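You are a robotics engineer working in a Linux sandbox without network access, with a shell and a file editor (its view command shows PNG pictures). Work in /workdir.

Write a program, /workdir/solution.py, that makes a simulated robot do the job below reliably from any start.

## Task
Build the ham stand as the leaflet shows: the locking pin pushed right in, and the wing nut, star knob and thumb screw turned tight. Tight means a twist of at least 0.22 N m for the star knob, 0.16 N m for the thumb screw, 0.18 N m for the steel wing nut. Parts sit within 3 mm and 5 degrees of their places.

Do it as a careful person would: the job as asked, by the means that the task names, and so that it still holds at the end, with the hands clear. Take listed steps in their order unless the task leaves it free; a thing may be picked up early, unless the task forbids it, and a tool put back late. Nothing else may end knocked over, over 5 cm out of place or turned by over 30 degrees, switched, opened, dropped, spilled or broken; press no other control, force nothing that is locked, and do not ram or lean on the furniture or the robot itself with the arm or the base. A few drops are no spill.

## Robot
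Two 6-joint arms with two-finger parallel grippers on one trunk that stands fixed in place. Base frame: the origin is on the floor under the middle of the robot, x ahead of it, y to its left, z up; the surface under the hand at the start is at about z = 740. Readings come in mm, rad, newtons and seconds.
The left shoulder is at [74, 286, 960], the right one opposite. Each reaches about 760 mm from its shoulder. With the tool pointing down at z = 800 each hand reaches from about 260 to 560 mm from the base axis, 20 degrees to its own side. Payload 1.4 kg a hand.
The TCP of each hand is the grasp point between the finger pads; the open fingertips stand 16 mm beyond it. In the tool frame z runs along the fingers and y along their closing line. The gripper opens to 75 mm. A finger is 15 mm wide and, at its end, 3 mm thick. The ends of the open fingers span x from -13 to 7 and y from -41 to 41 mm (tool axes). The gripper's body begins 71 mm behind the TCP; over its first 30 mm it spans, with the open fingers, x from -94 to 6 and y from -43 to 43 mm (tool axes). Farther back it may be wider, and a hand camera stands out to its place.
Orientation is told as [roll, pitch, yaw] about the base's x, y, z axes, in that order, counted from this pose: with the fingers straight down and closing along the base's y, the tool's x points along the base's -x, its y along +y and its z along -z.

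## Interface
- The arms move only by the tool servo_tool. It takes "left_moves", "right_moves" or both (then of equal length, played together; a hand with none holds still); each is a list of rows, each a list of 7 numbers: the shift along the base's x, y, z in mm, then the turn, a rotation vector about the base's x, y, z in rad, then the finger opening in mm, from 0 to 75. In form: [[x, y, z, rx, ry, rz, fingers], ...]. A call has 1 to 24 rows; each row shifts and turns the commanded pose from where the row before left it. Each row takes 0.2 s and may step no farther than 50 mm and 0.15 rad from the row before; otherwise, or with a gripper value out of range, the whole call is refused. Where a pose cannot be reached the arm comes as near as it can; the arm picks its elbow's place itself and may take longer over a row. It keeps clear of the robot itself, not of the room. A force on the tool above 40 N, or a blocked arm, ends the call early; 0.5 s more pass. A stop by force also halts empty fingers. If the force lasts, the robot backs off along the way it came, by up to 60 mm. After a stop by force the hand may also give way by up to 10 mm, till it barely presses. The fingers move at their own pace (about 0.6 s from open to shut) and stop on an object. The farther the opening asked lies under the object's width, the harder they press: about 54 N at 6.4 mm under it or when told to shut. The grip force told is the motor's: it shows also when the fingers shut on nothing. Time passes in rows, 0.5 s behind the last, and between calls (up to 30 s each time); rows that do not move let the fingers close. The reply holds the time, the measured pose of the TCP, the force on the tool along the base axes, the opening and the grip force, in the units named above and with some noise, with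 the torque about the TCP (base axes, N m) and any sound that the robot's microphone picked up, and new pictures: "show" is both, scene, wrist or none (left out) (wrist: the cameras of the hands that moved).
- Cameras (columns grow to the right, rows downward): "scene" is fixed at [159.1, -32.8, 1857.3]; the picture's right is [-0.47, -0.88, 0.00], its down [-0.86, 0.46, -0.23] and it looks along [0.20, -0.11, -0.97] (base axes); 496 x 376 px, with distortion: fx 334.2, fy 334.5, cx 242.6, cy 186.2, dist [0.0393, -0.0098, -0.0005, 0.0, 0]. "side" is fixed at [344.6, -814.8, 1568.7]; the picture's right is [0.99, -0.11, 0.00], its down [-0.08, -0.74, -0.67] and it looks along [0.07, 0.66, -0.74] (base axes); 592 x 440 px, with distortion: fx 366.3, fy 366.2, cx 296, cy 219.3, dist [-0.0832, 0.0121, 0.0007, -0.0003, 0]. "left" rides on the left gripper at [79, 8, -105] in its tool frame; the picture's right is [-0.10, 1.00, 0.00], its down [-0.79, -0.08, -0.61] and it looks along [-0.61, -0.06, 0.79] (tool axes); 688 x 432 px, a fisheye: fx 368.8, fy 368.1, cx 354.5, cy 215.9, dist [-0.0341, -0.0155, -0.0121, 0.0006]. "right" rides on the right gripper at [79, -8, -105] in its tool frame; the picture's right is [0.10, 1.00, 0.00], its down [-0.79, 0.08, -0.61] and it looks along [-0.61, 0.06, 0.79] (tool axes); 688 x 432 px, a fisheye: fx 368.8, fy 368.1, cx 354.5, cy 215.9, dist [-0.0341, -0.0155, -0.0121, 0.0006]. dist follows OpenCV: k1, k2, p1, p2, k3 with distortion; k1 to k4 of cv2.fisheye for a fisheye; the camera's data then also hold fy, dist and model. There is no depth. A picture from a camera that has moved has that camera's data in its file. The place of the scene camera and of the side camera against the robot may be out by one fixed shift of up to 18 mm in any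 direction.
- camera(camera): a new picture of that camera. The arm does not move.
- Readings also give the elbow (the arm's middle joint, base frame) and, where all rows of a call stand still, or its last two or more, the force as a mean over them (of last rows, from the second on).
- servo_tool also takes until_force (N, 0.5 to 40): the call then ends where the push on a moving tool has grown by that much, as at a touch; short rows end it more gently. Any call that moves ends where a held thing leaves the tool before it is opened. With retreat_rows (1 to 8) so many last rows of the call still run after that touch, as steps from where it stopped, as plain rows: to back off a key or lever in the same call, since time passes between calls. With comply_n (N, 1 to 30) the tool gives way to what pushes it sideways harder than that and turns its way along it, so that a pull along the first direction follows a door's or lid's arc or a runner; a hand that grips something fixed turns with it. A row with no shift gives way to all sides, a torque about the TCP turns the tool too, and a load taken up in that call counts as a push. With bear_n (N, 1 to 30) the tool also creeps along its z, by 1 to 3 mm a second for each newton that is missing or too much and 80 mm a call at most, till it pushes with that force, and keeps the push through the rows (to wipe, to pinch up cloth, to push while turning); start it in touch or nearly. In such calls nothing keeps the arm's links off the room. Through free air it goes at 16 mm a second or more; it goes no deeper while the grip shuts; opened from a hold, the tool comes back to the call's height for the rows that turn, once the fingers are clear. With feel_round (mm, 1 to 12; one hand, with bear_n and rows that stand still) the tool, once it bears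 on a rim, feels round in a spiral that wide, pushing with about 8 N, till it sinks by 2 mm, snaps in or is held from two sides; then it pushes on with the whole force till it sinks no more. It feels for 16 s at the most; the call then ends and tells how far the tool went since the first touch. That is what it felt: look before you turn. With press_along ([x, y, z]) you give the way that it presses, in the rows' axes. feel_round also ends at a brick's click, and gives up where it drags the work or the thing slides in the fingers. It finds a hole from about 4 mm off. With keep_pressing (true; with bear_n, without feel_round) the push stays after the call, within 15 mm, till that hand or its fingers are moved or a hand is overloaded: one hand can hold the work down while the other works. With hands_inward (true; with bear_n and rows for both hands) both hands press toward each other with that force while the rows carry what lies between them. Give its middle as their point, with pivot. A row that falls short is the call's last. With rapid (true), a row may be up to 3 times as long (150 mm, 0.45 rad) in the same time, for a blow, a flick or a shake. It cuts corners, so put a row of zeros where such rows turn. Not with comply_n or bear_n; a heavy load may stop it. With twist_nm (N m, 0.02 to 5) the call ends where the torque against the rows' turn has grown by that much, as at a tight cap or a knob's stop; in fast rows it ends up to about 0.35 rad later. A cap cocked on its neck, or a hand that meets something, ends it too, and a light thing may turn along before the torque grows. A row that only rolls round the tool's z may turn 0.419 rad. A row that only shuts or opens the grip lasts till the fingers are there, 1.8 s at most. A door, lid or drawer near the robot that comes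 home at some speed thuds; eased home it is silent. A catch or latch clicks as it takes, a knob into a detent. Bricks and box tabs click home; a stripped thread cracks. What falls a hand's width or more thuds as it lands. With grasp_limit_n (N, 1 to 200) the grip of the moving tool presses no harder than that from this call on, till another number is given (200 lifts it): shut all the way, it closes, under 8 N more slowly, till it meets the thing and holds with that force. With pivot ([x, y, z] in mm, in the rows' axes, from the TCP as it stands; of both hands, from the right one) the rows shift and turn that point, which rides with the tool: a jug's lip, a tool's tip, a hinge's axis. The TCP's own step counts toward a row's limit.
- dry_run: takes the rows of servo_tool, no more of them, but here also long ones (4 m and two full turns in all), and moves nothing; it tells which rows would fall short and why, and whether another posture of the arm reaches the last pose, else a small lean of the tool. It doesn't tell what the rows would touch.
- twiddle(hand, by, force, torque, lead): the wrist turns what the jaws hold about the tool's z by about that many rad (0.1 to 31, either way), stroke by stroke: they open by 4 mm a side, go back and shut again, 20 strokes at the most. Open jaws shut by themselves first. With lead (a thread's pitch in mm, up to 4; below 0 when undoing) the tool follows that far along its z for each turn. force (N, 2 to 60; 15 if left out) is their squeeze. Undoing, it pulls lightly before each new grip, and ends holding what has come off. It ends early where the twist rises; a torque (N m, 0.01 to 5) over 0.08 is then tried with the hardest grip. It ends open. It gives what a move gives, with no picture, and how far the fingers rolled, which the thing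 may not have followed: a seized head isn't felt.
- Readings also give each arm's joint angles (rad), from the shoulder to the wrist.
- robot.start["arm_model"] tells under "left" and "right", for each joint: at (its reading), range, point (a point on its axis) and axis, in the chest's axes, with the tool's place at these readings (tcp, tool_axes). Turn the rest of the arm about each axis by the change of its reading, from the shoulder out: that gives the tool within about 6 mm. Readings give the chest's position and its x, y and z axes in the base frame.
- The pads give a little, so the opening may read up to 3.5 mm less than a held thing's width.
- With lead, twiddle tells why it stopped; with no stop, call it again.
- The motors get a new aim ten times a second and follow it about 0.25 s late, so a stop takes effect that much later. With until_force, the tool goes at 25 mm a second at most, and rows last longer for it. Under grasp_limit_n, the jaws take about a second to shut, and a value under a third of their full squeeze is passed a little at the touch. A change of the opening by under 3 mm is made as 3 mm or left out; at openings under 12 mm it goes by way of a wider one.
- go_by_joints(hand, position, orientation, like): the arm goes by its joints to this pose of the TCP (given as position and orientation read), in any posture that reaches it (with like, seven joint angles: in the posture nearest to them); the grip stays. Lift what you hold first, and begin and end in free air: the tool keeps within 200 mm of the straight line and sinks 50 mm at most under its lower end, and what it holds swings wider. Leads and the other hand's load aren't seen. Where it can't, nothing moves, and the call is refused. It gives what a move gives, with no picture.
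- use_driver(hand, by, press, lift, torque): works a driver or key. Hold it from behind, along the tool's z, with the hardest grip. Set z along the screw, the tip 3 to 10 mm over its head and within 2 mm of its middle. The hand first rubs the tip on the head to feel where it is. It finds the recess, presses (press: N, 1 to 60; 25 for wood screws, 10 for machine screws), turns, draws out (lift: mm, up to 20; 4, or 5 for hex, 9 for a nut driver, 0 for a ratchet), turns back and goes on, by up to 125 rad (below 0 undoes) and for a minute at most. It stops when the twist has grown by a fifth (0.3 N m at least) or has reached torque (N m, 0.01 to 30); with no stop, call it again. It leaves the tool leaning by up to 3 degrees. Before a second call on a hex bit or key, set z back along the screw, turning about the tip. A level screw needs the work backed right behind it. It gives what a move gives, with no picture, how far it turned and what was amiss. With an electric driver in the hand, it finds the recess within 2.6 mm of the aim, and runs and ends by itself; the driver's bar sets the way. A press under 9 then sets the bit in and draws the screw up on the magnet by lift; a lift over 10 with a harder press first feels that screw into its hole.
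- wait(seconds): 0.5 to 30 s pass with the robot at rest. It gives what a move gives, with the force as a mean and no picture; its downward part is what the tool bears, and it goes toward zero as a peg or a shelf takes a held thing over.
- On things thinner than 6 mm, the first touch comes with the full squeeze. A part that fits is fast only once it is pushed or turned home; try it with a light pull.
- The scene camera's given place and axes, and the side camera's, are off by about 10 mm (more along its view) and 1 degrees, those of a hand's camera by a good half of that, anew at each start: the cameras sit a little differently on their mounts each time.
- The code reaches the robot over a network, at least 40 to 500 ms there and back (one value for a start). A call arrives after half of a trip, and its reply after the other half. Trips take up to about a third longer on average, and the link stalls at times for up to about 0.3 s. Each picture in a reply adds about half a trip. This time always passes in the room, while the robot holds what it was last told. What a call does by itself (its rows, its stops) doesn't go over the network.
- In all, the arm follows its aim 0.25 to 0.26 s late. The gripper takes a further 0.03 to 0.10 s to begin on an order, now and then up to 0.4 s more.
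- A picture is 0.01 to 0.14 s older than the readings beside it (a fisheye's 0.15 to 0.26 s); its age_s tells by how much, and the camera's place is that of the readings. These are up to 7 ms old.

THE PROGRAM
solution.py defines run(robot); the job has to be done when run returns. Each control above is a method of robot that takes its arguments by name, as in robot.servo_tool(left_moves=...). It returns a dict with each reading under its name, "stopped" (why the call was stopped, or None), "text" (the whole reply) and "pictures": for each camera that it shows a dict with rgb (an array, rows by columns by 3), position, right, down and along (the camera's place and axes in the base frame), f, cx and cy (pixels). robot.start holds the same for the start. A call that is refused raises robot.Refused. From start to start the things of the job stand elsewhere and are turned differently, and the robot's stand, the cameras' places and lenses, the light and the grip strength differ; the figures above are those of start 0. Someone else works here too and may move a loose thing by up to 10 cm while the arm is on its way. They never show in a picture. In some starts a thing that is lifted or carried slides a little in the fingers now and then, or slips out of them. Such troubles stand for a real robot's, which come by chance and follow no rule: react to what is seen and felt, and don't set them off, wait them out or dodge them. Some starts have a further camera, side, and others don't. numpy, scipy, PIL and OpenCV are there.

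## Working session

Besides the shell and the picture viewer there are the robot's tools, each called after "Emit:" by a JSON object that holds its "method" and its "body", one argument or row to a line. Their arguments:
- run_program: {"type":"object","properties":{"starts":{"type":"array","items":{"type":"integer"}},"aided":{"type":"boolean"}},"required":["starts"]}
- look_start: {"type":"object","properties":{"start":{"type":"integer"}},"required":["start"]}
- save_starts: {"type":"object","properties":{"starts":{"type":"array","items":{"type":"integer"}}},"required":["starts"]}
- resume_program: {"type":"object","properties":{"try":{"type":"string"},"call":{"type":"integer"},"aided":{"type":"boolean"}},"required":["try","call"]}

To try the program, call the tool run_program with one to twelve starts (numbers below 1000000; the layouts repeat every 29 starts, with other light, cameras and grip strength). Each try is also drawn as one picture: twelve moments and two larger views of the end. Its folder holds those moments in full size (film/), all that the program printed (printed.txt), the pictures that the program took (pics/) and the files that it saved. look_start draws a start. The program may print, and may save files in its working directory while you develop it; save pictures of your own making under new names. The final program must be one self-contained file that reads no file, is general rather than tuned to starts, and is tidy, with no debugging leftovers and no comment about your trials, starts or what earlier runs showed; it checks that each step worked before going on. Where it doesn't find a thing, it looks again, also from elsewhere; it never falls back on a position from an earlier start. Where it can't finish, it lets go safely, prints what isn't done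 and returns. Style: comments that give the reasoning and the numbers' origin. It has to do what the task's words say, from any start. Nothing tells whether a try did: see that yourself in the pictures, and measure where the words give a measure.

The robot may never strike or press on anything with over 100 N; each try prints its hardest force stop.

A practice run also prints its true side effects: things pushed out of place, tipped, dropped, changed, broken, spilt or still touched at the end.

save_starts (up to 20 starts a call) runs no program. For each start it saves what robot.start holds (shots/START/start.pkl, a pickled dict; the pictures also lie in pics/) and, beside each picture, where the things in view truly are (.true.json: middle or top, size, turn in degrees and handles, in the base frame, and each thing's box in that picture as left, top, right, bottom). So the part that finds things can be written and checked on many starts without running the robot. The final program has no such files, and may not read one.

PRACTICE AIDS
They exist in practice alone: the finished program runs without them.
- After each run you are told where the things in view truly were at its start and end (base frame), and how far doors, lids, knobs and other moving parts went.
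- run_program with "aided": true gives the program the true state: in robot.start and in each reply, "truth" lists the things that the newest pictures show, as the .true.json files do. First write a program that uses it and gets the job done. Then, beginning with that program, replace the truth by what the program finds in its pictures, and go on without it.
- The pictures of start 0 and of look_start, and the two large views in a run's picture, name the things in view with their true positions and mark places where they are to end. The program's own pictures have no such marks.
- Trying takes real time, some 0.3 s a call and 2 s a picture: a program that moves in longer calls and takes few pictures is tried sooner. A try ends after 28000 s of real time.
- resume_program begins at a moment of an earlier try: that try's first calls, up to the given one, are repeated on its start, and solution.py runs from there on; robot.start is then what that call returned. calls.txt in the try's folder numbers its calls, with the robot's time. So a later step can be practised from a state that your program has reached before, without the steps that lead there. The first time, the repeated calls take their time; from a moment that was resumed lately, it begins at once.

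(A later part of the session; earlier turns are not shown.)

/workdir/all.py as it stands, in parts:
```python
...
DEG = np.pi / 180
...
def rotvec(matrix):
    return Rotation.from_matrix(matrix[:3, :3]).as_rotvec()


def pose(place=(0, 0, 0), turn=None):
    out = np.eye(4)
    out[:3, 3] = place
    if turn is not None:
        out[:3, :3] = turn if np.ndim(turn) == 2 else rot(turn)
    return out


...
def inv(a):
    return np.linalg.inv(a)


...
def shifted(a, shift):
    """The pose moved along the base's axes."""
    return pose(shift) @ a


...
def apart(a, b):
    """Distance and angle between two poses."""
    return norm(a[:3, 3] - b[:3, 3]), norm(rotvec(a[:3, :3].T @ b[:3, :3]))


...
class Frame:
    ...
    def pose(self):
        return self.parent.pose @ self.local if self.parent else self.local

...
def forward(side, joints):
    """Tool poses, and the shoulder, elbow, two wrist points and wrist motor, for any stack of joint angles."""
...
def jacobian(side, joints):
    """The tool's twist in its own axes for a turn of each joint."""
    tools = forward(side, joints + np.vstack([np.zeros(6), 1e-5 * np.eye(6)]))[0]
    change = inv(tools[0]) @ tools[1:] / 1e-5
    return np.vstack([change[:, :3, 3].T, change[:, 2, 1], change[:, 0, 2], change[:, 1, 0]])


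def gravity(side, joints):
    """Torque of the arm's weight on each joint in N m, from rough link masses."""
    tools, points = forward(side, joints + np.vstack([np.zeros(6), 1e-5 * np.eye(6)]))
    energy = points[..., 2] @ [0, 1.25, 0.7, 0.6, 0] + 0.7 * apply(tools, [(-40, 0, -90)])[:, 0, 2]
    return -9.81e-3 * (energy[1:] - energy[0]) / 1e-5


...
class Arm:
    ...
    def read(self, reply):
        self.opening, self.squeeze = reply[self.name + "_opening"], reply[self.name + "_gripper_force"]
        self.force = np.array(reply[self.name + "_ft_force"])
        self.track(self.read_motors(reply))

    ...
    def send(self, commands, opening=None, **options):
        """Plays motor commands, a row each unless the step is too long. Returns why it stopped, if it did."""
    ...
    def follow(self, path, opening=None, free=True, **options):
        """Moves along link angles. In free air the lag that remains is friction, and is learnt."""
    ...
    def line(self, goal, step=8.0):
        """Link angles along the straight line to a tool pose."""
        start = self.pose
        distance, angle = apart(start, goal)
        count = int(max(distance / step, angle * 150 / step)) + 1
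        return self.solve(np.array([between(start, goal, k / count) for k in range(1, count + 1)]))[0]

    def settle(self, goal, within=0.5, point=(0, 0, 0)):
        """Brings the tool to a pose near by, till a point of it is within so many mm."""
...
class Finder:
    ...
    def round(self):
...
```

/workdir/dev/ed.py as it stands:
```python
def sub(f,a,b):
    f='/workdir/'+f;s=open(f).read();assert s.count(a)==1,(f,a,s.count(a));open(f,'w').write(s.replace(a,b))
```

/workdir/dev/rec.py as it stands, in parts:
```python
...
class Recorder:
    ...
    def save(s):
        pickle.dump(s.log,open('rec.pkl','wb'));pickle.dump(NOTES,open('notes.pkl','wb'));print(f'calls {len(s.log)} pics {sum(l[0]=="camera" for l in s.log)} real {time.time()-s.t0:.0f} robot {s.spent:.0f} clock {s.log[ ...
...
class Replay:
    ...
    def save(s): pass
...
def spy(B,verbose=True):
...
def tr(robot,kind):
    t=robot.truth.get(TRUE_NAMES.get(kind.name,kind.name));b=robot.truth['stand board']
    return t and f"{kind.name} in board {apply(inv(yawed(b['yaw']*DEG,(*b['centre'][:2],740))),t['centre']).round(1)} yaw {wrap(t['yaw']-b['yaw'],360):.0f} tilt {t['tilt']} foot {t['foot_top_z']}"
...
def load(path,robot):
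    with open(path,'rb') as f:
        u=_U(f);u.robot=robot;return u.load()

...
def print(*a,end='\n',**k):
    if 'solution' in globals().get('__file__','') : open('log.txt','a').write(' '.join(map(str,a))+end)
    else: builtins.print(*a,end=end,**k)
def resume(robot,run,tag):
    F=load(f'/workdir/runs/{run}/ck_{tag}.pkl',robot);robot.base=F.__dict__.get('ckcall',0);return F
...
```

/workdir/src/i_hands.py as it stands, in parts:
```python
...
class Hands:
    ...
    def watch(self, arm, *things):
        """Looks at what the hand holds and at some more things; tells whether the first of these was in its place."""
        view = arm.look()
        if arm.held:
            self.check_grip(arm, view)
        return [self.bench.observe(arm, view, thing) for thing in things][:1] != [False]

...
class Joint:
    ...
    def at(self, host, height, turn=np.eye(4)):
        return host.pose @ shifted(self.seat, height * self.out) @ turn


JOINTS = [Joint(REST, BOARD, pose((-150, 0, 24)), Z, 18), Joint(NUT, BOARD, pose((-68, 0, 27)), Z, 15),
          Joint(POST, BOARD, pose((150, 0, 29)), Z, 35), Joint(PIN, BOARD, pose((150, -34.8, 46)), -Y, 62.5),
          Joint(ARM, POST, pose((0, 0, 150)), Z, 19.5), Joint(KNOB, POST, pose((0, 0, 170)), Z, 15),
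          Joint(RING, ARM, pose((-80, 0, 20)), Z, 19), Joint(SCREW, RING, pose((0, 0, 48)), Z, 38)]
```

```bash
cd /workdir; cat src/h_plans.py src/i_hands.py; cat dev/m3.py dev/rec.py dev/build.sh dev/show.py
```

```text
# ------------------------------------------------------------------ choosing grasps

BACK = pose((0, 0, -40))  # the open hand comes and goes along its fingers, from this far
LIFT = 45 * Z             # enough to draw the ring and the screw out of the holder


class Grasp:
    """The tool's pose in a part's frame, the width that it holds and how far it opens to take it."""

    def __init__(self, tool, width, depth, skew=0.0, cost=0.0):
        self.tool, self.width, self.depth, self.skew, self.cost = tool, width, depth, skew, cost
        self.opening = min(round(width + 16 + 45 * skew), OPEN)


@functools.lru_cache(maxsize=None)
def grasps(kind, skew=0.0):
    """All ways to hold a part. Skewed ones only serve to fetch a part that lies badly."""
    out = []
    for middle, axis, width in kind.pinches:
        across = X if abs(axis[2]) > 0.5 else Z
        turns = [rot(sign * skew * about) for sign in (-1, 1) for about in (across, np.cross(axis, across))]
        # The pads grip near their tips: the part lies 5 to 12 mm beyond the TCP.
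        for turn, (depth, cost), sign, angle in itertools.product(
                turns if skew else turns[:1], [(5, 0), (9, 0.15), (12, 0.6)], (1, -1), np.arange(0, 360, 7.5)):
            along = rot(axis * angle * DEG) @ across
            axes = turn @ np.column_stack([np.cross(sign * axis, along), sign * axis, along])
            grasp = Grasp(pose(middle - depth * axes[:, 2], axes), width, depth, skew,
                          cost + norm(middle - kind.model.middle) / 50 + 4 * skew)
            wide = hand_balls(grasp.opening)
            balls = np.vstack([wide, wide + (0, 0, -20, 0), wide if skew else hand_balls(round(width + 3))])
            if (kind.model.gap(apply(grasp.tool, balls[:, :3])) - balls[:, 3]).min() > 0:
                out.append(grasp)
    return out


class Planner:
    """Weighs grasps by how well the arms reach them and how free the hand stays."""

    def __init__(self, bench):
        self.bench, self.rng = bench, bench.rng

    def costs(self, arm, thing, tools, openings, shift):
        """The cost of holding a thing at each tool pose, of moving it by shift and of coming or leaving empty."""
        joints, room = arm.solve(np.array([tools, tools @ BACK, shifted(tools, shift)]))
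        room = room.min(axis=0)
        gaps, ignore = np.where(room > 0.04, np.inf, 0), (thing, self.bench.other(arm))
        for opening in np.unique(openings):
            for stage, less in zip(joints, (0, 0, 16)):
                index = np.flatnonzero((openings == opening) & (gaps > 0.9))
                if len(index):
                    gaps[index] = np.minimum(gaps[index], self.bench.clearance(arm, stage[index], opening - less, ignore))
        return np.where(gaps > 0.9, 0.1 / room.clip(0.04) + 1.5 / gaps.clip(0.9), np.inf)

    def table(self, arm, thing, holds, poses, shift, allowed=True):
        """Costs for each pose of the thing (rows) and each of some grasps (columns)."""
        tools, openings = np.array([grasp.tool for grasp in holds]), np.array([grasp.opening for grasp in holds])
        out = np.full((len(poses), len(holds)), np.inf)
        rows, columns = np.nonzero(np.broadcast_to(allowed, out.shape))
        for first in range(0, len(rows), 3000):
            i, j = rows[first:first + 3000], columns[first:first + 3000]
            out[i, j] = self.costs(arm, thing, np.array(poses)[i] @ tools[j], openings[j], shift)
        return out

    def spots(self, thing):
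        """Free places on the table, in all safe ways of lying, in random order."""
        bench, kind = self.bench, thing.kind
        for _ in range(20000):
            rest = kind.stands[self.rng.integers(len(kind.stands))]
            place = self.rng.uniform((bench.area[0, 0] + 30, -480, 0), (600, 450, 0))
            where = yawed(self.rng.uniform(0, 2 * np.pi), place) @ shifted(rest, -apply(rest, kind.model.middle) * (1, 1, 0))
            skin = apply(where, kind.skin)
            if (skin[:, :2] > bench.area[0] + 20).all() and (skin[:, :2] < bench.area[1] - 20).all() and all(
                    other.model.distance(apply(inv(other.pose), skin)).min() > 25
                    for other in bench.things.values() if other is not thing):
                yield where

    def draw(self, costs):
        """A random index, the likelier the cheaper."""
        return np.argmin(costs - self.rng.gumbel(size=len(costs)) * 0.7)

    def meeting(self, thing, giver, given, taken):
        """The cost and the thing's pose of a hand-over between two grasps."""
        bench, taker = self.bench, self.bench.other(giver)
        for one, two in ((given, taken), (taken, given)):
            balls = hand_balls(one.opening)
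            balls = np.vstack([balls, balls + (0, 0, -20, 0)])
            if (hand_body(two.opening).gap(apply(inv(two.tool) @ one.tool, balls[:, :3])) - balls[:, 3]).min() < 6:
                return np.inf, None
        poses = np.tile(np.eye(4), (400, 1, 1))
        poses[:, :3, :3] = Rotation.random(400, self.rng).as_matrix()
        poses[:, :3, 3] = self.rng.uniform((300, -120, 860), (500, 120, 1050), (400, 3))
        ends = [(giver, given), (taker, taken)]
        room = np.min([arm.solve(poses @ grasp.tool @ back)[1] for arm, grasp in ends for back in (np.eye(4), BACK)], axis=0)
        for k in np.argsort(-room)[:4]:
            if room[k] > 0.15:
                joints = {arm: arm.solve(poses[k] @ grasp.tool @ np.array([np.eye(4), BACK]))[0] for arm, grasp in ends}
                if all(bench.clearance(arm, joints[arm], grasp.opening, (thing, bench.other(arm)), (thing.kind, inv(grasp.tool))).min() > 25
                       and bench.clearance(arm, joints[arm], grasp.opening, (thing,), others=joints[bench.other(arm)][0]).min() > 3
                       for arm, grasp in ends):
                    return 0.2 / room[k], poses[k]
        return np.inf, None

    def choose(self, thing, ends):
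        """The next leg toward a goal, where ends holds each arm's cost of each grasp there.

        Gives the hand and the grasp to take the thing with, the pose to bring it to
        if that grasp does not do for the goal, and the other hand's grasp if it takes over there.
        """
        arms, holds = self.bench.arms, grasps(thing.kind)
        ends = {arm: ends[arm] + [grasp.cost for grasp in holds] for arm in arms}
        legs = [(np.inf,)]
        for skew in (0.0, 20 * DEG, 35 * DEG):
            firsts = grasps(thing.kind, skew) if skew else holds
            starts = {arm: self.table(arm, thing, firsts, [thing.pose], LIFT)[0] for arm in arms}
            for arm in () if skew else arms:
                total = starts[arm] + ends[arm]
                legs.append((total.min(), arm, holds[total.argmin()], None, None))
            starts = {arm: costs + [grasp.cost for grasp in firsts] for arm, costs in starts.items() if costs.min() < np.inf}
            for count, spot in enumerate(itertools.islice(self.spots(thing), 300 if starts else 0)):
                # A second grip costs 3; the longer the search, the less it asks.
                if min(leg[0] for leg in legs) < 4 + count / 25:
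                    break
                for arm, costs in starts.items():
                    taker = self.bench.other(arm)
                    if not skew and ends[taker].min() < np.inf:
                        i, j = self.draw(costs), self.draw(ends[taker])
                        cost, where = self.meeting(thing, arm, holds[i], holds[j])
                        legs.append((3.5 + (costs[i] + cost + ends[taker][j]) / 2, arm, holds[i], where, holds[j]))
                    if skew and spot[2, :3] @ thing.pose[2, :3] < 0.99:
                        continue  # a skewed grip is too loose to turn the part over
                    total = costs + self.table(arm, thing, firsts, [spot], LIFT, costs < np.inf)[0]
                    if total.min() < np.inf:
                        rest = min((ends[hand] + self.table(hand, thing, holds, [spot], LIFT, ends[hand] < np.inf)[0]).min()
                                   for hand in arms)
                        # If no grip leads on from there, the part is at least brought within good reach.
                        rest = min(rest, 22 + norm(spot[:2, 3] - (330, 0)) / 100)
                        legs.append((3 + (total.min() + rest) / 2, arm, firsts[total.argmin()], spot, None))
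            if starts:
                break
        best = min(legs, key=lambda leg: leg[0])
        if best[0] == np.inf:
            raise Trouble(f"no hand can take the {thing.kind.name}")
        self.cost = best[0]
        return best[1:]


# ------------------------------------------------------------------ taking and putting

class Hands:
    """Takes, carries and sets down parts, looking before each step."""

    def __init__(self, finder):
        self.finder, self.bench = finder, finder.bench
        self.planner = Planner(self.bench)

    def go(self, arm, tool, opening=None):
        joints, room = arm.solve(tool)
        if room < 0.01:
            raise Trouble(f"the {arm.name} arm does not reach")
        self.bench.travel(arm, joints, opening)

    def watch(self, arm, *things):
        """Looks at what the hand holds and at some more things; tells whether the first of these was in its place."""
        view = arm.look()
        if arm.held:
            self.check_grip(arm, view)
        return [self.bench.observe(arm, view, thing) for thing in things][:1] != [False]

    def check_grip(self, arm, view):
        """A held part may have slid or swung between the pads, or be gone."""
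        thing, pads = arm.held, arm.pose @ pose(8 * Z)
        if arm.opening < arm.grip.width - 4 or arm.opening < 0.3:
            arm.held = None
            thing.put(self.bench.table, thing.pose, np.full(6, 1.0))
            raise Trouble(f"the {thing.kind.name} has left the hand")
        for spread in (1, 5):
            thing.blur(spread * np.array([0.8, 0.03, 0.8, 0.004, 0.04, 0.004]), pads)
            if self.bench.observe(arm, view, thing):
                return

    def take(self, arm, thing, grasp):
        bench = self.bench
        self.go(arm, thing.pose @ grasp.tool @ BACK, grasp.opening)
        for back, within in ((16, 1.5), (0, 0.7)):
            if not self.watch(arm, thing):
                raise Trouble(f"the {thing.kind.name} is not where it was")
            arm.settle(thing.pose @ grasp.tool @ pose(-back * Z), within)
        arm.clasp(0)
        if not -4 < arm.opening - grasp.width < 2.5 + 30 * grasp.skew:
            raise Trouble(f"the grip on the {thing.kind.name} is {arm.opening} mm wide")
        # The pads centre the part and square it to themselves.
        sigma = np.array([1, 0.3, 1, 0.02, 0.04, 0.02]) + grasp.skew * np.array([3, 3, 3, 0.5, 0.5, 0.5])
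        thing.put(arm, arm.pose @ inv(grasp.tool), sigma, arm.pose @ pose(grasp.depth * Z))
        arm.held, arm.grip = thing, grasp
        giver = bench.other(arm)
        if giver.held is thing:
            self.let_go(giver)
            self.finder.park(giver)
        else:
            arm.follow(arm.line(shifted(arm.pose, LIFT), 6), free=False)
        self.watch(arm)

    def let_go(self, arm):
        """Opens the hand at ease and draws it back along its fingers."""
        arm.relax()
        arm.clasp(arm.grip.opening)
        arm.held = None
        arm.follow(arm.line(arm.pose @ BACK, 5), free=False)

    def set_down(self, arm, spot):
        thing, table = arm.held, self.bench.table
        local = inv(table.pose) @ spot

        def tool(height):
            return shifted(table.pose @ local, height * Z) @ inv(thing.local)
        self.go(arm, tool(LIFT[2]))
        self.watch(arm, *self.landmarks(arm))
        arm.settle(tool(8), 1.5)
        arm.follow(arm.line(tool(-3), 2), free=False)
        thing.lay(table.pose @ local, 3, 4 / thing.model.radius)
        self.let_go(arm)
        self.watch(arm, thing)

    def landmarks(self, arm):
        return [self.bench.things[BOARD]]

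    def fetch(self, thing, ends):
        """Gets a thing into a hand with a grasp that does for its goal; gives that hand."""
        for _ in range(4):
            arm, grasp, where, taken = self.planner.choose(thing, ends)
            self.finder.park(self.bench.other(arm))
            self.take(arm, thing, grasp)
            if where is None:
                return arm
            if taken:
                self.go(arm, where @ inv(thing.local))
                self.watch(arm)
                self.take(self.bench.other(arm), thing, taken)
                return self.bench.other(arm)
            self.set_down(arm, where)
        raise Trouble(f"the {thing.kind.name} does not get into a good grip")


# ------------------------------------------------------------------ fitting

class Joint:
    """Where a part belongs on its host: its seat, the way out, and how far out it first touches."""

    def __init__(self, kind, host, seat, out, stroke):
        self.kind, self.host, self.seat, self.out, self.stroke = kind, host, seat, out, stroke

    def at(self, host, height, turn=np.eye(4)):
        return host.pose @ shifted(self.seat, height * self.out) @ turn


JOINTS = [Joint(REST, BOARD, pose((-150, 0, 24)), Z, 18), Joint(NUT, BOARD, pose((-68, 0, 27)), Z, 15),
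          Joint(POST, BOARD, pose((150, 0, 29)), Z, 35), Joint(PIN, BOARD, pose((150, -34.8, 46)), -Y, 62.5),
          Joint(ARM, POST, pose((0, 0, 150)), Z, 19.5), Joint(KNOB, POST, pose((0, 0, 170)), Z, 15),
          Joint(RING, ARM, pose((-80, 0, 20)), Z, 19), Joint(SCREW, RING, pose((0, 0, 48)), Z, 38)]
def tilt_err(a,b): return np.round(np.r_[(a[:3,3]-b[:3,3]),rotvec(a[:3,:3]@b[:3,:3].T)/DEG],1)
def fit_part(H,J,robot):
    B=H.bench;thing=B.things[J.kind];host=B.things[J.host];turns=J.kind.same
    out=host.pose[:3,:3]@J.out;holds=grasps(J.kind)
    tables={arm:H.planner.table(arm,thing,holds,[J.at(host,0,t) for t in turns],out*(J.stroke+20)) for arm in B.arms}
    arm=H.fetch(thing,{a:t.min(0) for a,t in tables.items()})
    turn=turns[tables[arm][:,holds.index(arm.grip)].argmin()]
    tool=lambda h:J.at(host,h,turn)@inv(thing.local)
    H.go(arm,tool(J.stroke+20));check(H,J.kind.name[-4:]+'hover')
    for h in (10,4,2):
        H.watch(arm,host)
        arm.settle(tool(J.stroke+h),0.5)
    H.watch(arm,host);print('err',tilt_err(thing.pose,J.at(host,2+J.stroke,turn)))
    for h in (J.stroke-6,J.stroke-13,-3):
        arm.follow(arm.line(tool(h),2),free=False);print('in',h,tilt_err(thing.pose,J.at(host,0,turn))[:3],arm.force,end=' ')
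    H.watch(arm,host);print('end',tilt_err(thing.pose,J.at(host,0,turn)),tr(robot,J.kind))
    thing.put(host,J.at(host,0),[.3,.3,.3,.005,.005,.005]);H.let_go(arm);H.watch(arm,host,thing);print('free',tilt_err(thing.pose,J.at(host,0)),tr(robot,J.kind))
@guarded
def run(robot):
    B=Bench(robot);F=Finder(B);H=Hands(F)
    F.survey();print(versus(B,robot.truth));check(H,'survey');spy(B,False)
    for k in (0,2,4,6):
        fit_part(H,JOINTS[k],robot);check(H,str(k))


# ======================= dev only
class Recorder:
    base=0
    def __init__(s,robot):
        s.robot=robot;s.start=robot.start;s.Refused=robot.Refused;s.log=[('start',{},s.strip(robot.start))];s.truth={};s.take(robot.start);s.t0=time.time();s.spent=0
    def take(s,r):
        for t in r.get('truth',[]): s.truth[t['name']]=t
    def strip(s,r):
        r=dict(r);r['pictures']={k:{**v,'rgb':cv2.imencode('.png',np.asarray(v['rgb']))[1]} for k,v in (r.get('pictures') or {}).items() if k in('left','right')};return r
    def __getattr__(s,name):
        def call(**kw):
            t=time.time();r=getattr(s.robot,name)(**kw);s.spent+=time.time()-t;s.take(r);s.log.append((name,kw,s.strip(r)));s.last=r
            if r.get('stopped'): print(f'  [{len(s.log)-1}] STOP',r['stopped'][:150])
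            return r
        return call
    def save(s):
        pickle.dump(s.log,open('rec.pkl','wb'));pickle.dump(NOTES,open('notes.pkl','wb'));print(f'calls {len(s.log)} pics {sum(l[0]=="camera" for l in s.log)} real {time.time()-s.t0:.0f} robot {s.spent:.0f} clock {s.log[-1][2].get("clock")}')
class EndOfLog(BaseException): pass
class Replay:
    Refused=RuntimeError
    def __init__(s,run):
        s.all=pickle.load(open(glob.glob(f'/workdir/runs/{run}/rec.pkl')[0],'rb'));s.log=s.all[:1];s.truth={};s.start=s.undo(s.all[0][2])
    def undo(s,r):
        for t in r.get('truth',[]): s.truth[t['name']]=t
        r=dict(r);r['pictures']={k:{**v,'rgb':cv2.imdecode(v['rgb'],-1)} for k,v in r['pictures'].items()};return r
    def __getattr__(s,name):
        def call(**kw):
            if len(s.log)>=len(s.all) or s.all[len(s.log)][0]!=name: print('log ends/differs at',len(s.log),name);raise EndOfLog
            s.log.append(s.all[len(s.log)]);s.last=s.undo(s.log[-1][2]);return s.last
        return call
    def save(s): pass
TRUE_NAMES={'board':'stand board','wing nut':'steel wing nut','holder':'pine holder'}
def versus(B,truth):
    "belief against truth after taking out the common shift and turn"
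    P=[(t,truth[TRUE_NAMES.get(t.kind.name,t.kind.name)]) for t in B.things.values() if TRUE_NAMES.get(t.kind.name,t.kind.name) in truth]
    a=np.array([t.middle[0]+1j*t.middle[1] for t,_ in P]);b=np.array([u['centre'][0]+1j*u['centre'][1] for _,u in P]);w=np.array([t.kind is not LEAFLET for t,_ in P])*1.
    for _ in range(8):
        ca,cb=w@a/w.sum(),w@b/w.sum();r=w@((b-cb)*np.conj(a-ca));r/=abs(r)+1e-9;d=(a-ca)*r+cb-b;w=1/(1+abs(d)**2/4)
    return ' | '.join(f"{t.kind.name[-5:]} {e.real:.0f},{e.imag:.0f},{t.middle[2]-u['centre'][2]:.0f} {wrap((heading(t.pose[:3,0])+np.angle(r))/DEG-u['yaw'],{'star knob':60,'upright':180,'leaflet':180}.get(t.kind.name,360)):.0f}" for (t,u),e in zip(P,d))+f' n={len(B.things)}'
NOTES=[]
def spy(B,verbose=True):
    o=Bench.fit;robot=B.left.robot
    def fit(arm,view,thing,screens=None,turn=np.eye(4)):
        f=o(B,arm,view,thing,screens,turn);m=thing.model.middle;d=norm(apply(from_twist(f.twist),m)-m)
        txt=f'{arm.name[0]}{len(robot.log)-1}:{thing.kind.name[-4:]} {f.support:.2f}/{f.count:.0f}/{f.surprise:.0f} d{d:.1f}/{norm(f.twist[3:])/DEG:.1f}'
        NOTES.append((len(robot.log)-1,arm.name,thing.kind.name,f.seen,txt,inv(arm.camera.local),arm.opening))
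        if verbose: print('   ',txt)
        return f
    B.fit=fit
def check(obj,tag):
    robot=obj.bench.left.robot;obj.ckcall=len(robot.log)-1+robot.base;dump(obj,f'ck_{tag}.pkl');print('== ck',tag,'call',obj.ckcall)
def tr(robot,kind):
    t=robot.truth.get(TRUE_NAMES.get(kind.name,kind.name));b=robot.truth['stand board']
    return t and f"{kind.name} in board {apply(inv(yawed(b['yaw']*DEG,(*b['centre'][:2],740))),t['centre']).round(1)} yaw {wrap(t['yaw']-b['yaw'],360):.0f} tilt {t['tilt']} foot {t['foot_top_z']}"
def all_kinds(): return {k.name:k for k in globals().values() if isinstance(k,Kind)}
class _P(pickle.Pickler):
    def persistent_id(s,o):
        if isinstance(o,Kind): return ('kind',o.name)
        if isinstance(o,Model):
            for k in all_kinds().values():
                if k.model is o: return ('model',k.name)
        if isinstance(o,(Recorder,Replay)): return ('robot',0)
        if isinstance(o,type) and globals().get(o.__name__) is o and o.__module__==Kind.__module__: return ('class',o.__name__)
    def reducer_override(s,o):
        c=type(o)
        if globals().get(c.__name__) is c and c.__module__==Kind.__module__ and not isinstance(o,type):
            return (object.__new__,(c,),{k:v for k,v in o.__dict__.items() if k not in('reply','fit','last','view','shots')})
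        return NotImplemented
class _U(pickle.Unpickler):
    def persistent_load(s,p):
        return {'kind':lambda:all_kinds()[p[1]],'model':lambda:all_kinds()[p[1]].model,'robot':lambda:s.robot,'class':lambda:globals()[p[1]]}[p[0]]()
def dump(obj,path):
    with open(path,'wb') as f: _P(f).dump(obj)
def load(path,robot):
    with open(path,'rb') as f:
        u=_U(f);u.robot=robot;return u.load()

import builtins,traceback
_lines=[]
def print(*a,end='\n',**k):
    if 'solution' in globals().get('__file__','') : open('log.txt','a').write(' '.join(map(str,a))+end)
    else: builtins.print(*a,end=end,**k)
def resume(robot,run,tag):
    F=load(f'/workdir/runs/{run}/ck_{tag}.pkl',robot);robot.base=F.__dict__.get('ckcall',0);return F
def guarded(f):
    def run(robot):
        robot=Recorder(robot)
        try: f(robot)
        except Exception: print(traceback.format_exc()[-700:]);builtins.print('EXC',traceback.format_exc().splitlines()[-1][:100])
        finally: robot.save()
    return run
#!/bin/bash
# build.sh main.py : dev build of solution.py
cd /workdir; cat src/*.py dev/tools.py dev/rec.py "$@" > solution.py; python -m py_compile solution.py
# show.py RUN [kind] call... : overlays of the fits at these calls
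from env import *
run=glob.glob(f'/workdir/runs/{sys.argv[1]}*')[0];log=pickle.load(open(run+'/rec.pkl','rb'));N=pickle.load(open(run+'/notes.pkl','rb'));K=all_kinds();out=[]
args=sys.argv[2:];focus=None;cols=3;size=(480,400);pad=25;thin=1
while args and not args[0].isdigit():
    a=args.pop(0)
    if a=='big': cols=2;size=(720,560)
    elif a=='full': focus='full';cols=2;size=(688,432)
    elif a.startswith('pad'): pad=int(a[3:])
    elif a=='raw': thin=10**6
    else: focus=a
for c in map(int,args):
    notes={n[2]:n for n in N if n[0]==c}
    for name,p in log[c][2]['pictures'].items():
        v=View({**p,'rgb':cv2.imdecode(p['rgb'],-1)});items=[]
        for n in notes.values():
            items.append((K[n[2]].model,n[3],[(fingers(round(n[6]*2)/2),n[5],.5)]+[(K[o[2]].model,o[3],-.3) for o in notes.values() if o is not n]))
        crop=(0,0,688,432) if focus=='full' or not items else None
        for n,it in zip(notes.values(),items):
            if focus and focus in n[2]:
                A=Edges(v,*it,2).pixels
                if len(A): crop=(*np.maximum(A.min(0)-pad,0).astype(int),*np.minimum(A.max(0)+pad,v.size).astype(int))
        out.append(overlay(v,items,crop=crop,size=size,thin=thin,label=f'{c} '+' '.join(n[4].split(':')[1].split(' d')[0] for n in notes.values())))
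sheet(out,min(cols,len(out)))
```

```bash
cd /workdir; cat dev/env.py dev/ed.py; cat dev/r1.py; cat > dev/m4.py <<'EOF'
@guarded
def run(robot):
    H=resume(robot,'019_start13','resthover');B=H.bench
    arm=[a for a in B.arms if a.held][0];D=[]
    arm.follow(arm.line(shifted(arm.pose,40*Z)),free=False)
    c0=arm.motors.copy()
    def to(c,n=1,tag=0):
        arm.send([c]*n);D.append((tag,robot.last['clock'],*c,*arm.motors,*arm.force))
    sgn=np.array([1,-1,1,-1,1,1])
    # all together
    for s in list(range(0,48,4))+list(range(48,-48,-4))+list(range(-48,49,4)):
        to(c0+sgn*s/1000,1,0)
    for _ in range(3): to(arm.command,5,1)
    # one by one
    to(c0,2,2)
    for j in (1,2,3):
        for s in list(range(0,44,4))+list(range(44,-44,-4))+list(range(-44,1,11)):
            to(c0+np.eye(6)[j]*s/1000,1,3+j)
    np.save('stair.npy',np.array(D));print(arm.name,c0,gravity(arm.side,c0))
EOF
dev/build.sh dev/m4.py
```

```text
import glob,pickle,json,sys,time,os
_src=''.join(open(f).read() for f in sorted(glob.glob('/workdir/src/*.py')))
open('/workdir/all.py','w').write(_src);exec(compile(_src,'/workdir/all.py','exec'),globals())
exec(open('/workdir/dev/tools.py').read())
sys.path.insert(0,'/workdir/dev')
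from sheet import sheet
def pics(run):
    return [l for l in pickle.load(open(glob.glob(f'/workdir/runs/{run}*/log.pkl')[0],'rb')) if l[0]=='pic']
exec(open('/workdir/dev/rec.py').read())
def sub(f,a,b):
    f='/workdir/'+f;s=open(f).read();assert s.count(a)==1,(f,a,s.count(a));open(f,'w').write(s.replace(a,b))
from env import *
run,tag,n=sys.argv[1],sys.argv[2],int(sys.argv[3])
log=pickle.load(open(f'/workdir/runs/{run}/rec.pkl','rb'));H=load(f'/workdir/runs/{run}/ck_{tag}.pkl',None);c=H.ckcall
arm=[a for a in H.bench.arms if a.held][0];cmd=arm.command.copy();T=forward(arm.side,cmd)[0];prev=arm.motors
N=pickle.load(open(f'/workdir/runs/{run}/notes.pkl','rb'))
print('q',arm.motors,'fric',1000*(arm.FRICTION+arm.LOAD_FRICTION*abs(gravity(arm.side,arm.motors))),'drag',1000*arm.drag.ravel())
np.set_printoptions(precision=1)
for i in range(c+1,c+n):
    name,kw,r=log[i];rows=kw[arm.name+'_moves']
    for row in rows: T=shifted(turned(T,T[:3,3],row[3:6]),row[:3])
    q=inverse(arm.side,T)[0];m=arm.read_motors(r)
    print(i,len(rows),'dq',1000*(m-prev),'lag',1000*(q-m),'dx',forward(arm.side,m)[0][:3,3]-forward(arm.side,prev)[0][:3,3],*[x[4].split(':')[1] for x in N if x[0]==i]);prev=m
```

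Emit:
{"method": "resume_program", "body": {
  "try": "019_start13",
  "call": 66,
  "aided": true
}}

```text
start 13: the program ran to its end; ended at 348 s after 180 calls; force stops 0; side effects: jamonero rest is still touched; picture: runs/020_start13/film.png
truly, at the start (base frame, mm): stand board middle [483.0, -39.0, 772.0], turned -101.0 degrees; spiked rest middle [366.0, 333.0, 765.0], turned 14.0 degrees; upright middle [740.0, 240.0, 832.0], turned -100.0 degrees; locking pin middle [304.0, -95.0, 751.0], turned 5.0 degrees; wooden arm middle [466.0, -438.0, 750.0], turned -175.0 degrees; hoof ring middle [541.0, 321.0, 818.0], turned -93.0 degrees; steel wing nut middle [312.0, -11.0, 747.0], turned -110.0 degrees; star knob middle [422.0, -320.0, 751.0], turned -101.0 degrees; thumb screw middle [532.0, 200.0, 748.0], turned 82.0 degrees; pine holder middle [541.0, 326.0, 762.0], turned -93.0 degrees
truly, at the end (base frame, mm): stand board middle [483.0, -39.0, 772.0], turned -101.0 degrees; spiked rest middle [474.0, 90.0, 827.0], turned -100.0 degrees; upright middle [740.0, 240.0, 832.0], turned -100.0 degrees; locking pin middle [304.0, -95.0, 751.0], turned 5.0 degrees; wooden arm middle [466.0, -438.0, 750.0], turned -175.0 degrees; hoof ring middle [541.0, 321.0, 818.0], turned -93.0 degrees; steel wing nut middle [312.0, -11.0, 747.0], turned -110.0 degrees; star knob middle [422.0, -320.0, 751.0], turned -101.0 degrees; thumb screw middle [532.0, 200.0, 748.0], turned 82.0 degrees; pine holder middle [541.0, 326.0, 762.0], turned -93.0 degrees; leaflet middle [737.0, -73.0, 873.0], turned -91.0 degrees
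```

```bash
cd /workdir; cat runs/020_start13/log.txt; cat dev/tools.py dev/sheet.py; cat > dev/plot.py <<'EOF'
import numpy as np,cv2
COL=[(200,0,0),(0,0,220),(0,150,0),(0,140,220),(180,0,180),(120,120,0),(0,0,0)]
def plot(series,size=(460,300),title='',dots=True):
    "series: list of (x,y)"
    im=np.full((size[1],size[0],3),255,np.uint8)
    xs=np.concatenate([np.ravel(s[0]) for s in series]);ys=np.concatenate([np.ravel(s[1]) for s in series])
    x0,x1,y0,y1=xs.min(),xs.max()+1e-9,ys.min(),ys.max()+1e-9
    f=lambda x,y:(int(40+(x-x0)/(x1-x0)*(size[0]-50)),int(size[1]-20-(y-y0)/(y1-y0)*(size[1]-40)))
    for lo,hi,ax in((x0,x1,0),(y0,y1,1)):
        st=10**np.floor(np.log10((hi-lo)/2.5));st*=1 if (hi-lo)/st<8 else 2 if (hi-lo)/st<16 else 5
        for v in np.arange(np.ceil(lo/st),hi/st)*st:
            a,b=(f(v,y0),f(v,y1)) if ax==0 else (f(x0,v),f(x1,v));cv2.line(im,a,b,(225,225,225),1)
            cv2.putText(im,f'{v:.4g}',(a[0]-8,a[1]+14) if ax==0 else (2,a[1]+4),0,.35,(0,0,0),1)
    for k,(x,y) in enumerate(series):
        P=[f(a,b) for a,b in zip(x,y)]
        for a,b in zip(P,P[1:]): cv2.line(im,a,b,COL[k%7],1,cv2.LINE_AA)
        if dots:
            for a in P: cv2.circle(im,a,2,COL[k%7],-1)
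    cv2.putText(im,title,(45,13),0,.45,(0,0,0),1);return im
def save(ims,cols,path='/workdir/v/a.png'):
    while len(ims)%cols: ims.append(np.full_like(ims[0],255))
    cv2.imwrite(path,np.vstack([np.hstack(ims[i:i+cols]) for i in range(0,len(ims),cols)]))
EOF
cat > /tmp/p.py <<'EOF'
import sys;sys.path.insert(0,'/workdir/dev')
from plot import *
D=np.load('/workdir/runs/020_start13/stair.npy');c0=D[0,2:8];ims=[]
for j in range(6):
    S=[]
    for tag in (0,3+j):
        d=D[D[:,0]==tag]
        if len(d) and (tag==0 or j in(1,2,3)): S.append((1000*(d[:,2+j]-c0[j]),1000*(d[:,8+j]-c0[j])))
    ims.append(plot(S,title=f'j{j+1} motor vs command'))
save(ims,3)
np.set_printoptions(precision=1,suppress=True)
print(1000*(D[D[:,0]==1][:,8:14]-c0), np.diff(D[:8,1]))
EOF
python /tmp/p.py
```

```text
left [ 0.447  0.207  2.437 -0.327  1.376 -1.422] [-0.     6.13   4.399  1.071  0.051  0.019]
calls 181 pics 0 real 54 robot 54 clock 348.3
import glob,pickle,json,sys,time,os
np.set_printoptions(precision=3,suppress=True,linewidth=200)
def overlay(view,items,z=2,crop=None,pad=15,gam=0.75,flip=True,size=None,label='',thin=1):
    """items: (model, seen, others)"""
    P=[Edges(view,m,s,o,2).pixels[::thin] for m,s,o in items]
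    A=np.vstack(P+[np.zeros((0,2))])
    if crop is None:
        if len(A)==0: crop=(0,0,688,432)
        else: crop=(*np.maximum(A.min(0)-pad,0).astype(int),*np.minimum(A.max(0)+pad,view.size).astype(int))
    x0,y0,x1,y1=crop
    if size: z=min(size[0]/(x1-x0),size[1]/(y1-y0))
    m=cv2.resize(view.rgb[y0:y1,x0:x1],None,fx=z,fy=z,interpolation=cv2.INTER_CUBIC)
    m=(255*(m/255.)**gam).astype(np.uint8)
    for k,p in enumerate(P):
        for u,v in (p-[x0,y0]+0.5)*z-0.5:
            cv2.circle(m,(int(u*8),int(v*8)),5,[(255,0,0),(0,0,255),(255,0,255),(0,255,255),(255,255,0)][k%5],-1,cv2.LINE_AA,3)
    if flip: m=np.ascontiguousarray(m[::-1,::-1])
    cv2.putText(m,str(label),(3,14),0,0.5,(255,255,0))
    return m
def rectify(view,S,xr,yr,z=8,grid=5,label=''):
    "plane z=0 of the frame S (in camera)"
    u,v=np.meshgrid(np.arange(xr[0],xr[1],1/z),np.arange(yr[1],yr[0],-1/z))
    px=view.project(apply(S,np.dstack([u,v,0*u]))).astype(np.float32)
    m=cv2.remap(view.rgb,px[...,0],px[...,1],cv2.INTER_CUBIC);m=(255*(m/255.)**.7).astype(np.uint8)
    for x in range(int(np.ceil(xr[0]/grid))*grid,xr[1],grid):
        for y in range(int(np.ceil(yr[0]/grid))*grid,yr[1],grid):
            cv2.circle(m,(int((x-xr[0])*z),int((yr[1]-y)*z)),1,(255,0,0) if x==0 or y==0 else (0,0,255),-1)
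    cv2.putText(m,str(label),(3,14),0,0.5,(255,255,0));return m
import pickle,sys,numpy as np,cv2
def sheet(ims,cols,out='/workdir/v/a.png'):
    H=max(i.shape[0] for i in ims);W=max(i.shape[1] for i in ims);rows=(len(ims)+cols-1)//cols
    o=np.zeros((H*rows,W*cols,3),np.uint8)
    for i,m in enumerate(ims): o[i//cols*H:i//cols*H+m.shape[0],i%cols*W:i%cols*W+m.shape[1]]=m
    cv2.imwrite(out,o[:,:,::-1])
if __name__=='__main__':
    L=pickle.load(open(sys.argv[1]+'/log.pkl','rb'));P=[l for l in L if l[0]=='pic']
    tags=sys.argv[2].split(',');x0,y0,x1,y1,z,cols=[float(a) for a in sys.argv[3:9]]
    ims=[]
    for i,l in enumerate(P):
        if l[2] in tags:
            m=l[3]['rgb'][int(y0):int(y1),int(x0):int(x1)][::-1,::-1]
            m=cv2.resize(np.ascontiguousarray(m),None,fx=z,fy=z,interpolation=cv2.INTER_CUBIC)
            m=(255*(m/255.)**0.75).astype(np.uint8)
            cv2.putText(m,f'{i} {l[2]}',(3,14),0,0.5,(255,255,0));ims.append(m)
    sheet(ims,int(cols))
[[ 49.1 -18.7  52.2   1.2  45.6  48. ]
 [ 49.3 -18.7  52.3   1.1  45.8  48.1]
 [ 49.4 -18.9  53.5   1.1  45.8  48.2]] [0.8 0.8 0.7 0.8 0.8 0.8 0.8]
```

View /workdir/v/a.png

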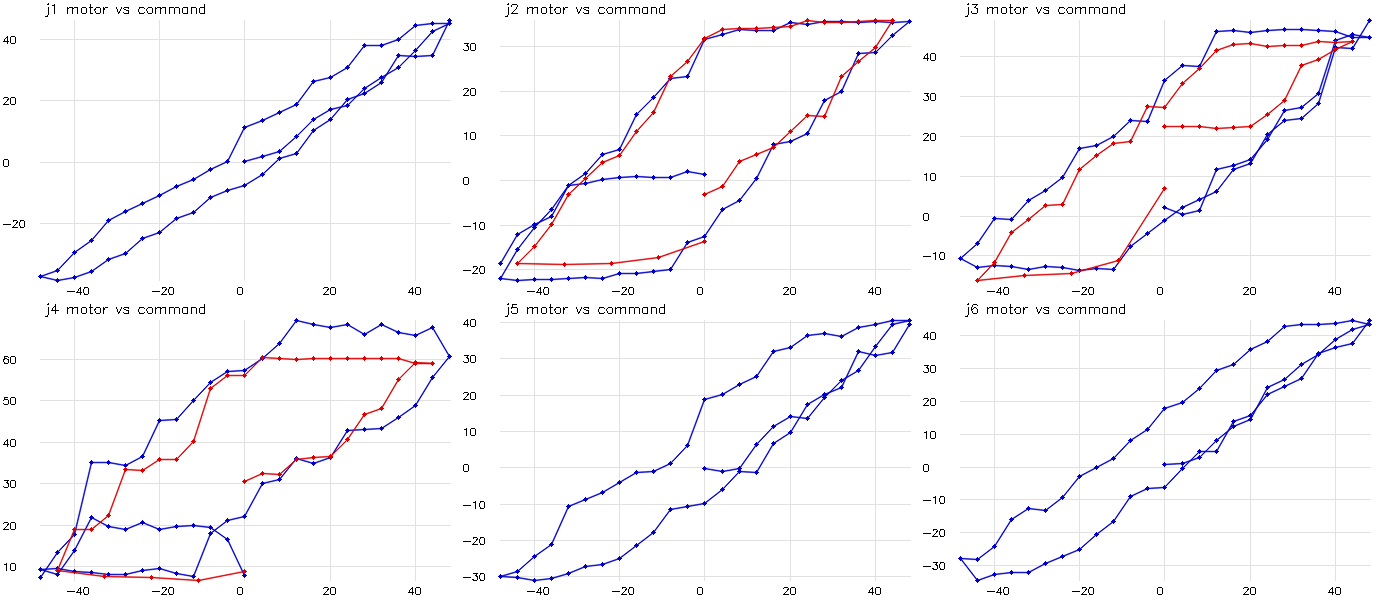

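```bash
cd /workdir/dev; cat > /tmp/p.py <<'EOF'
import sys;sys.path.insert(0,'/workdir/dev')
from env import *
import plot as PL
D=np.load('/workdir/runs/020_start13/stair.npy');log=pickle.load(open('/workdir/runs/020_start13/rec.pkl','rb'))
R={r['clock']:r for _,_,r in log}
tau=[]
for d in D:
    r=R[d[1]];T=forward(1,d[8:14])[0];J=jacobian(1,d[8:14])
    w=np.r_[T[:3,:3].T@r['left_ft_force']/1000,T[:3,:3].T@r['left_torque']];tau.append(-J.T@w)
tau=np.array(tau);e=D[:,2:8]-D[:,8:14]
A=np.c_[e,np.ones(len(e))];K=np.linalg.lstsq(A,tau,rcond=None)[0];print(K.T.round(2),(A@K-tau).std(0))
ims=[]
for j in range(6):
    S=[(1000*(D[D[:,0]==t][:,8+j]-D[0,8+j]),tau[D[:,0]==t][:,j]) for t in (0,3+j) if t==0 or j in(1,2,3)]
    ims.append(PL.plot(S,title=f'j{j+1} torque vs motor'))
for j in range(6):
    S=[(1000*e[D[:,0]==t][:,j],tau[D[:,0]==t][:,j]) for t in (0,4,5,6)]
    ims.append(PL.plot(S,title=f'j{j+1} torque vs lag'))
PL.save(ims,3)
print(log[50][2]['text'])
EOF
python /tmp/p.py
```

```text
[[  3.72  -0.98   7.24  -0.31 -22.22  22.85   0.2 ]
 [-28.73  21.57  19.37  -1.96   1.58  16.33  -0.44]
 [-28.14   3.39  38.03  -2.7   -7.97  23.    -0.22]
 [-11.94   2.09  18.68  -0.35  -4.82  11.37  -0.11]
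 [ -4.52  -0.58  -2.77  -0.02  12.77 -11.7   -0.09]
 [ -4.14   0.28   3.37  -0.27  -1.67   6.36   0.  ]] [0.203 0.212 0.279 0.137 0.087 0.034]
clock: 244.4
left_position: [431.8, 134.9, 838.6]
left_orientation: [0.726, -0.248, -2.042]
left_ft_force: [3.6, -0.9, -3.0]
left_torque: [0.08, 0.12, -0.06]
left_opening: 2.7
left_gripper_force: 59.0
left_joint angles: [0.44, 0.239, 0.0, 2.436, -0.269, 1.367, -1.428]
left_elbow: [135.1, 264.9, 1216.8]
right_position: [246.0, -383.7, 1012.8]
right_orientation: [-0.009, -0.11, -0.475]
right_ft_force: [0.5, -0.2, 0.0]
right_torque: [0.04, -0.01, 0.0]
right_opening: 0.0
right_gripper_force: 45.4
right_joint angles: [-0.422, -0.183, 0.0, 1.848, 1.368, 1.585, 0.052]
right_elbow: [34.1, -287.8, 1220.1]
left joints allow a turn about the tool's z of: [0.524, -3.665]
chest position: [0.0, 0.0, 960.1]
chest axes: [[1.0, 0.0, 0.0], [0.0, 1.0, 0.0], [0.0, 0.0, 1.0]]
```

View /workdir/v/a.png

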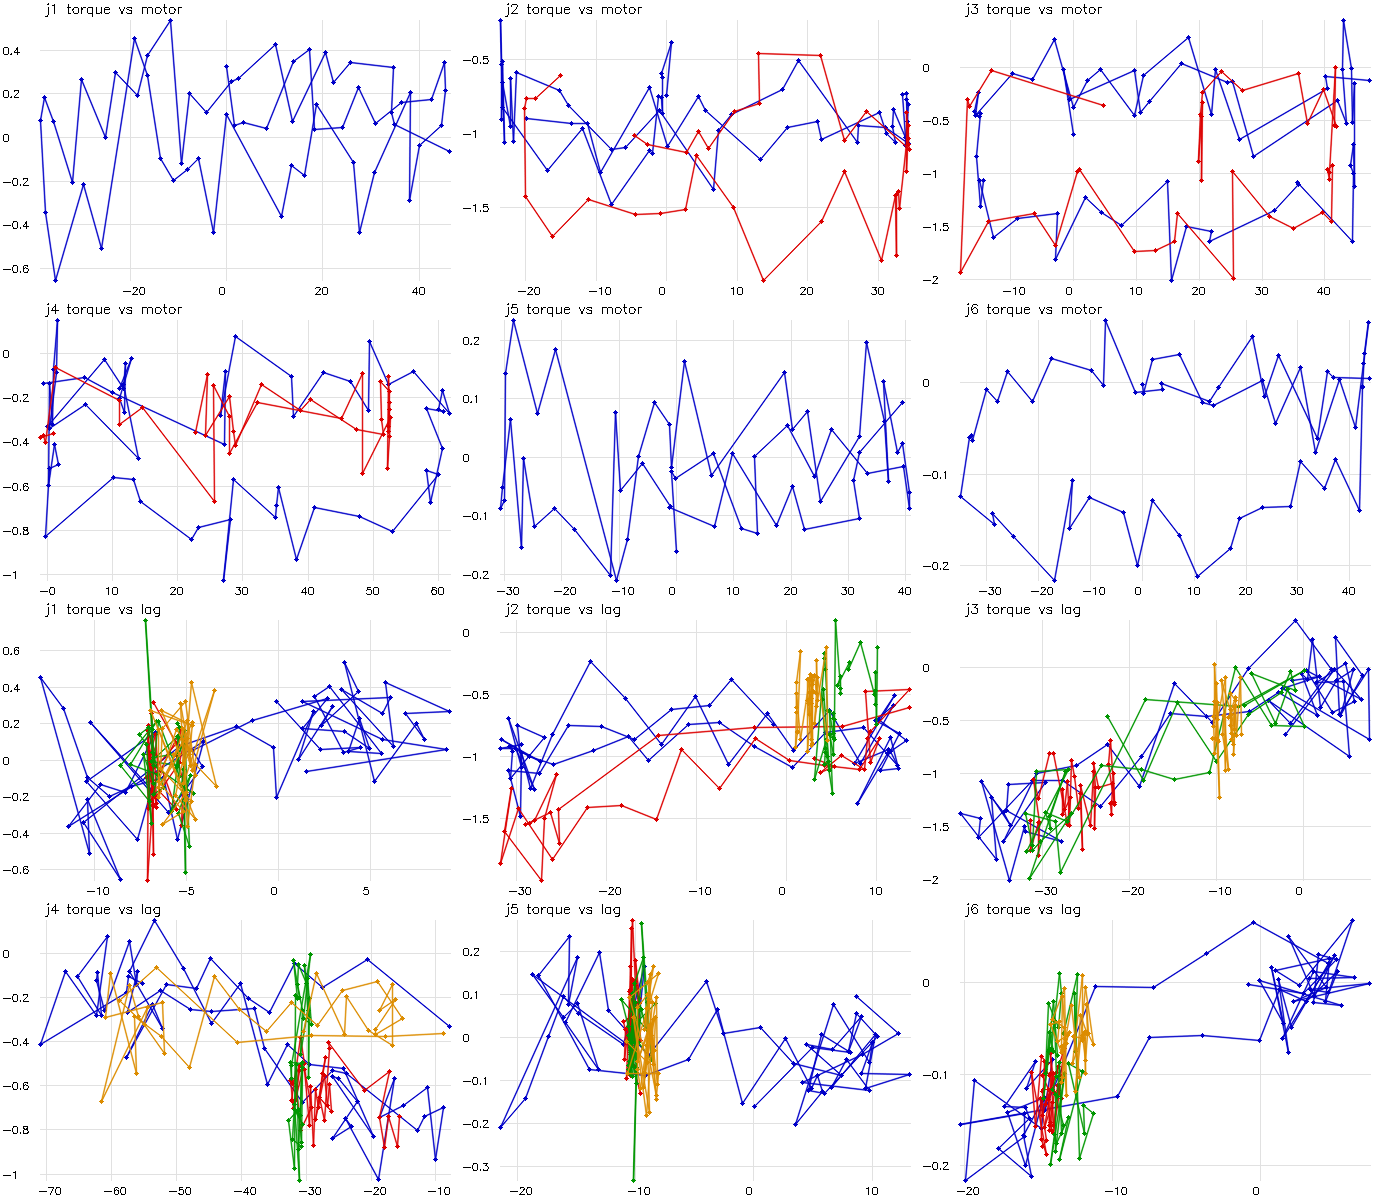

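```bash
cd /workdir; python - <<'EOF'
import sys;sys.path.insert(0,'dev')
from ed import sub
sub('src/i_hands.py','pose((150, 0, 29)), Z, 35)','pose((150, 0, 24)), Z, 40)')
EOF
cat > dev/m4.py <<'EOF'
def tilt_err(a,b): return np.round(np.r_[(a[:3,3]-b[:3,3]),rotvec(a[:3,:3]@b[:3,:3].T)/DEG],1)
@guarded
def run(robot):
    H=resume(robot,RUN,TAG);B=H.bench
    arm=[a for a in B.arms if a.held][0];thing=arm.held;J=[j for j in JOINTS if j.kind is thing.kind][0];host=B.things[J.host];spy(B,False)
    turn=min(J.kind.same,key=lambda t:apart(J.at(host,0,t),thing.pose)[1])
    tool=lambda h:J.at(host,h,turn)@inv(thing.local)
    for h in (10,3):
        H.watch(arm,host);arm.settle(tool(J.stroke+h),1)
    H.watch(arm,host);print('err',tilt_err(thing.pose,J.at(host,J.stroke,turn)))
    c0=robot.last['clock']
    r=robot.servo_tool(**{arm.name+'_moves':[[0]*7]*2},bear_n=8,feel_round=5,press_along=[0,0,-1]);arm.read(r)
    print(r['text'].split('left_position')[0],[l for l in r['text'].split('\n') if not l.startswith(('left_','right_','chest'))],r['clock']-c0)
    print('after',tilt_err(thing.pose,J.at(host,0,turn)),arm.force)
    H.watch(arm,host);print('end',tilt_err(thing.pose,J.at(host,0,turn)),tr(robot,J.kind),arm.force)
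EOF
echo "RUN,TAG='019_start13','resthover'" > dev/cfg.py; dev/build.sh dev/cfg.py dev/m4.py
```

```text
(no output)
```

Emit:
{"method": "resume_program", "body": {
  "try": "019_start13",
  "call": 66,
  "aided": true
}}

```text
start 13: the program ran to its end; ended at 227 s after 16 calls; force stops 0; side effects: jamonero rest is still touched; picture: runs/021_start13/film.png
truly, at the start (base frame, mm): stand board middle [483.0, -39.0, 772.0], turned -101.0 degrees; spiked rest middle [366.0, 333.0, 765.0], turned 14.0 degrees; upright middle [740.0, 240.0, 832.0], turned -100.0 degrees; locking pin middle [304.0, -95.0, 751.0], turned 5.0 degrees; wooden arm middle [466.0, -438.0, 750.0], turned -175.0 degrees; hoof ring middle [541.0, 321.0, 818.0], turned -93.0 degrees; steel wing nut middle [312.0, -11.0, 747.0], turned -110.0 degrees; star knob middle [422.0, -320.0, 751.0], turned -101.0 degrees; thumb screw middle [532.0, 200.0, 748.0], turned 82.0 degrees; pine holder middle [541.0, 326.0, 762.0], turned -93.0 degrees
truly, at the end (base frame, mm): stand board middle [483.0, -39.0, 772.0], turned -101.0 degrees; spiked rest middle [521.0, 73.0, 803.0], turned -111.0 degrees; upright middle [740.0, 240.0, 832.0], turned -100.0 degrees; locking pin middle [304.0, -95.0, 751.0], turned 5.0 degrees; wooden arm middle [466.0, -438.0, 750.0], turned -175.0 degrees; hoof ring middle [541.0, 321.0, 818.0], turned -93.0 degrees; steel wing nut middle [312.0, -11.0, 747.0], turned -110.0 degrees; star knob middle [422.0, -320.0, 751.0], turned -101.0 degrees; thumb screw middle [532.0, 200.0, 748.0], turned 82.0 degrees; pine holder middle [541.0, 326.0, 762.0], turned -93.0 degrees; leaflet middle [737.0, -73.0, 873.0], turned -91.0 degrees
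```

```bash
cd /workdir; cat runs/021*/log.txt; echo "RUN,TAG='019_start13',' armhover'" > dev/cfg.py; dev/build.sh dev/cfg.py dev/m4.py
```

```text
err [-0.6 -1.4  2.8 -0.1 -0.1 -0.2]
  [15] STOP stopped in row 2 (left hand): it sank and bears again, or is held from two sides; the commanded pose is now the measured one
clock: 225.3
 ['clock: 225.3', "left joints allow a turn about the tool's z of: [0.524, -3.491]", 'the left tool went since the first touch: [10.7, 2.3, -10.8]', 'stopped in row 2 (left hand): it sank and bears again, or is held from two sides; the commanded pose is now the measured one'] 6.200000000000017
after [14.2 -7.3 10.5 -6.5 -7.1 -3.9] [-1.8  0.1  1.8]
end [ 27.1  -8.7   7.8 -12.8 -14.3  -8. ] spiked rest in board [-117.4   16.9   63. ] yaw -9 tilt 19 foot [753.0, 854.0] [-2.1  0.3  4.7]
calls 17 pics 0 real 12 robot 12 clock 226.7
```

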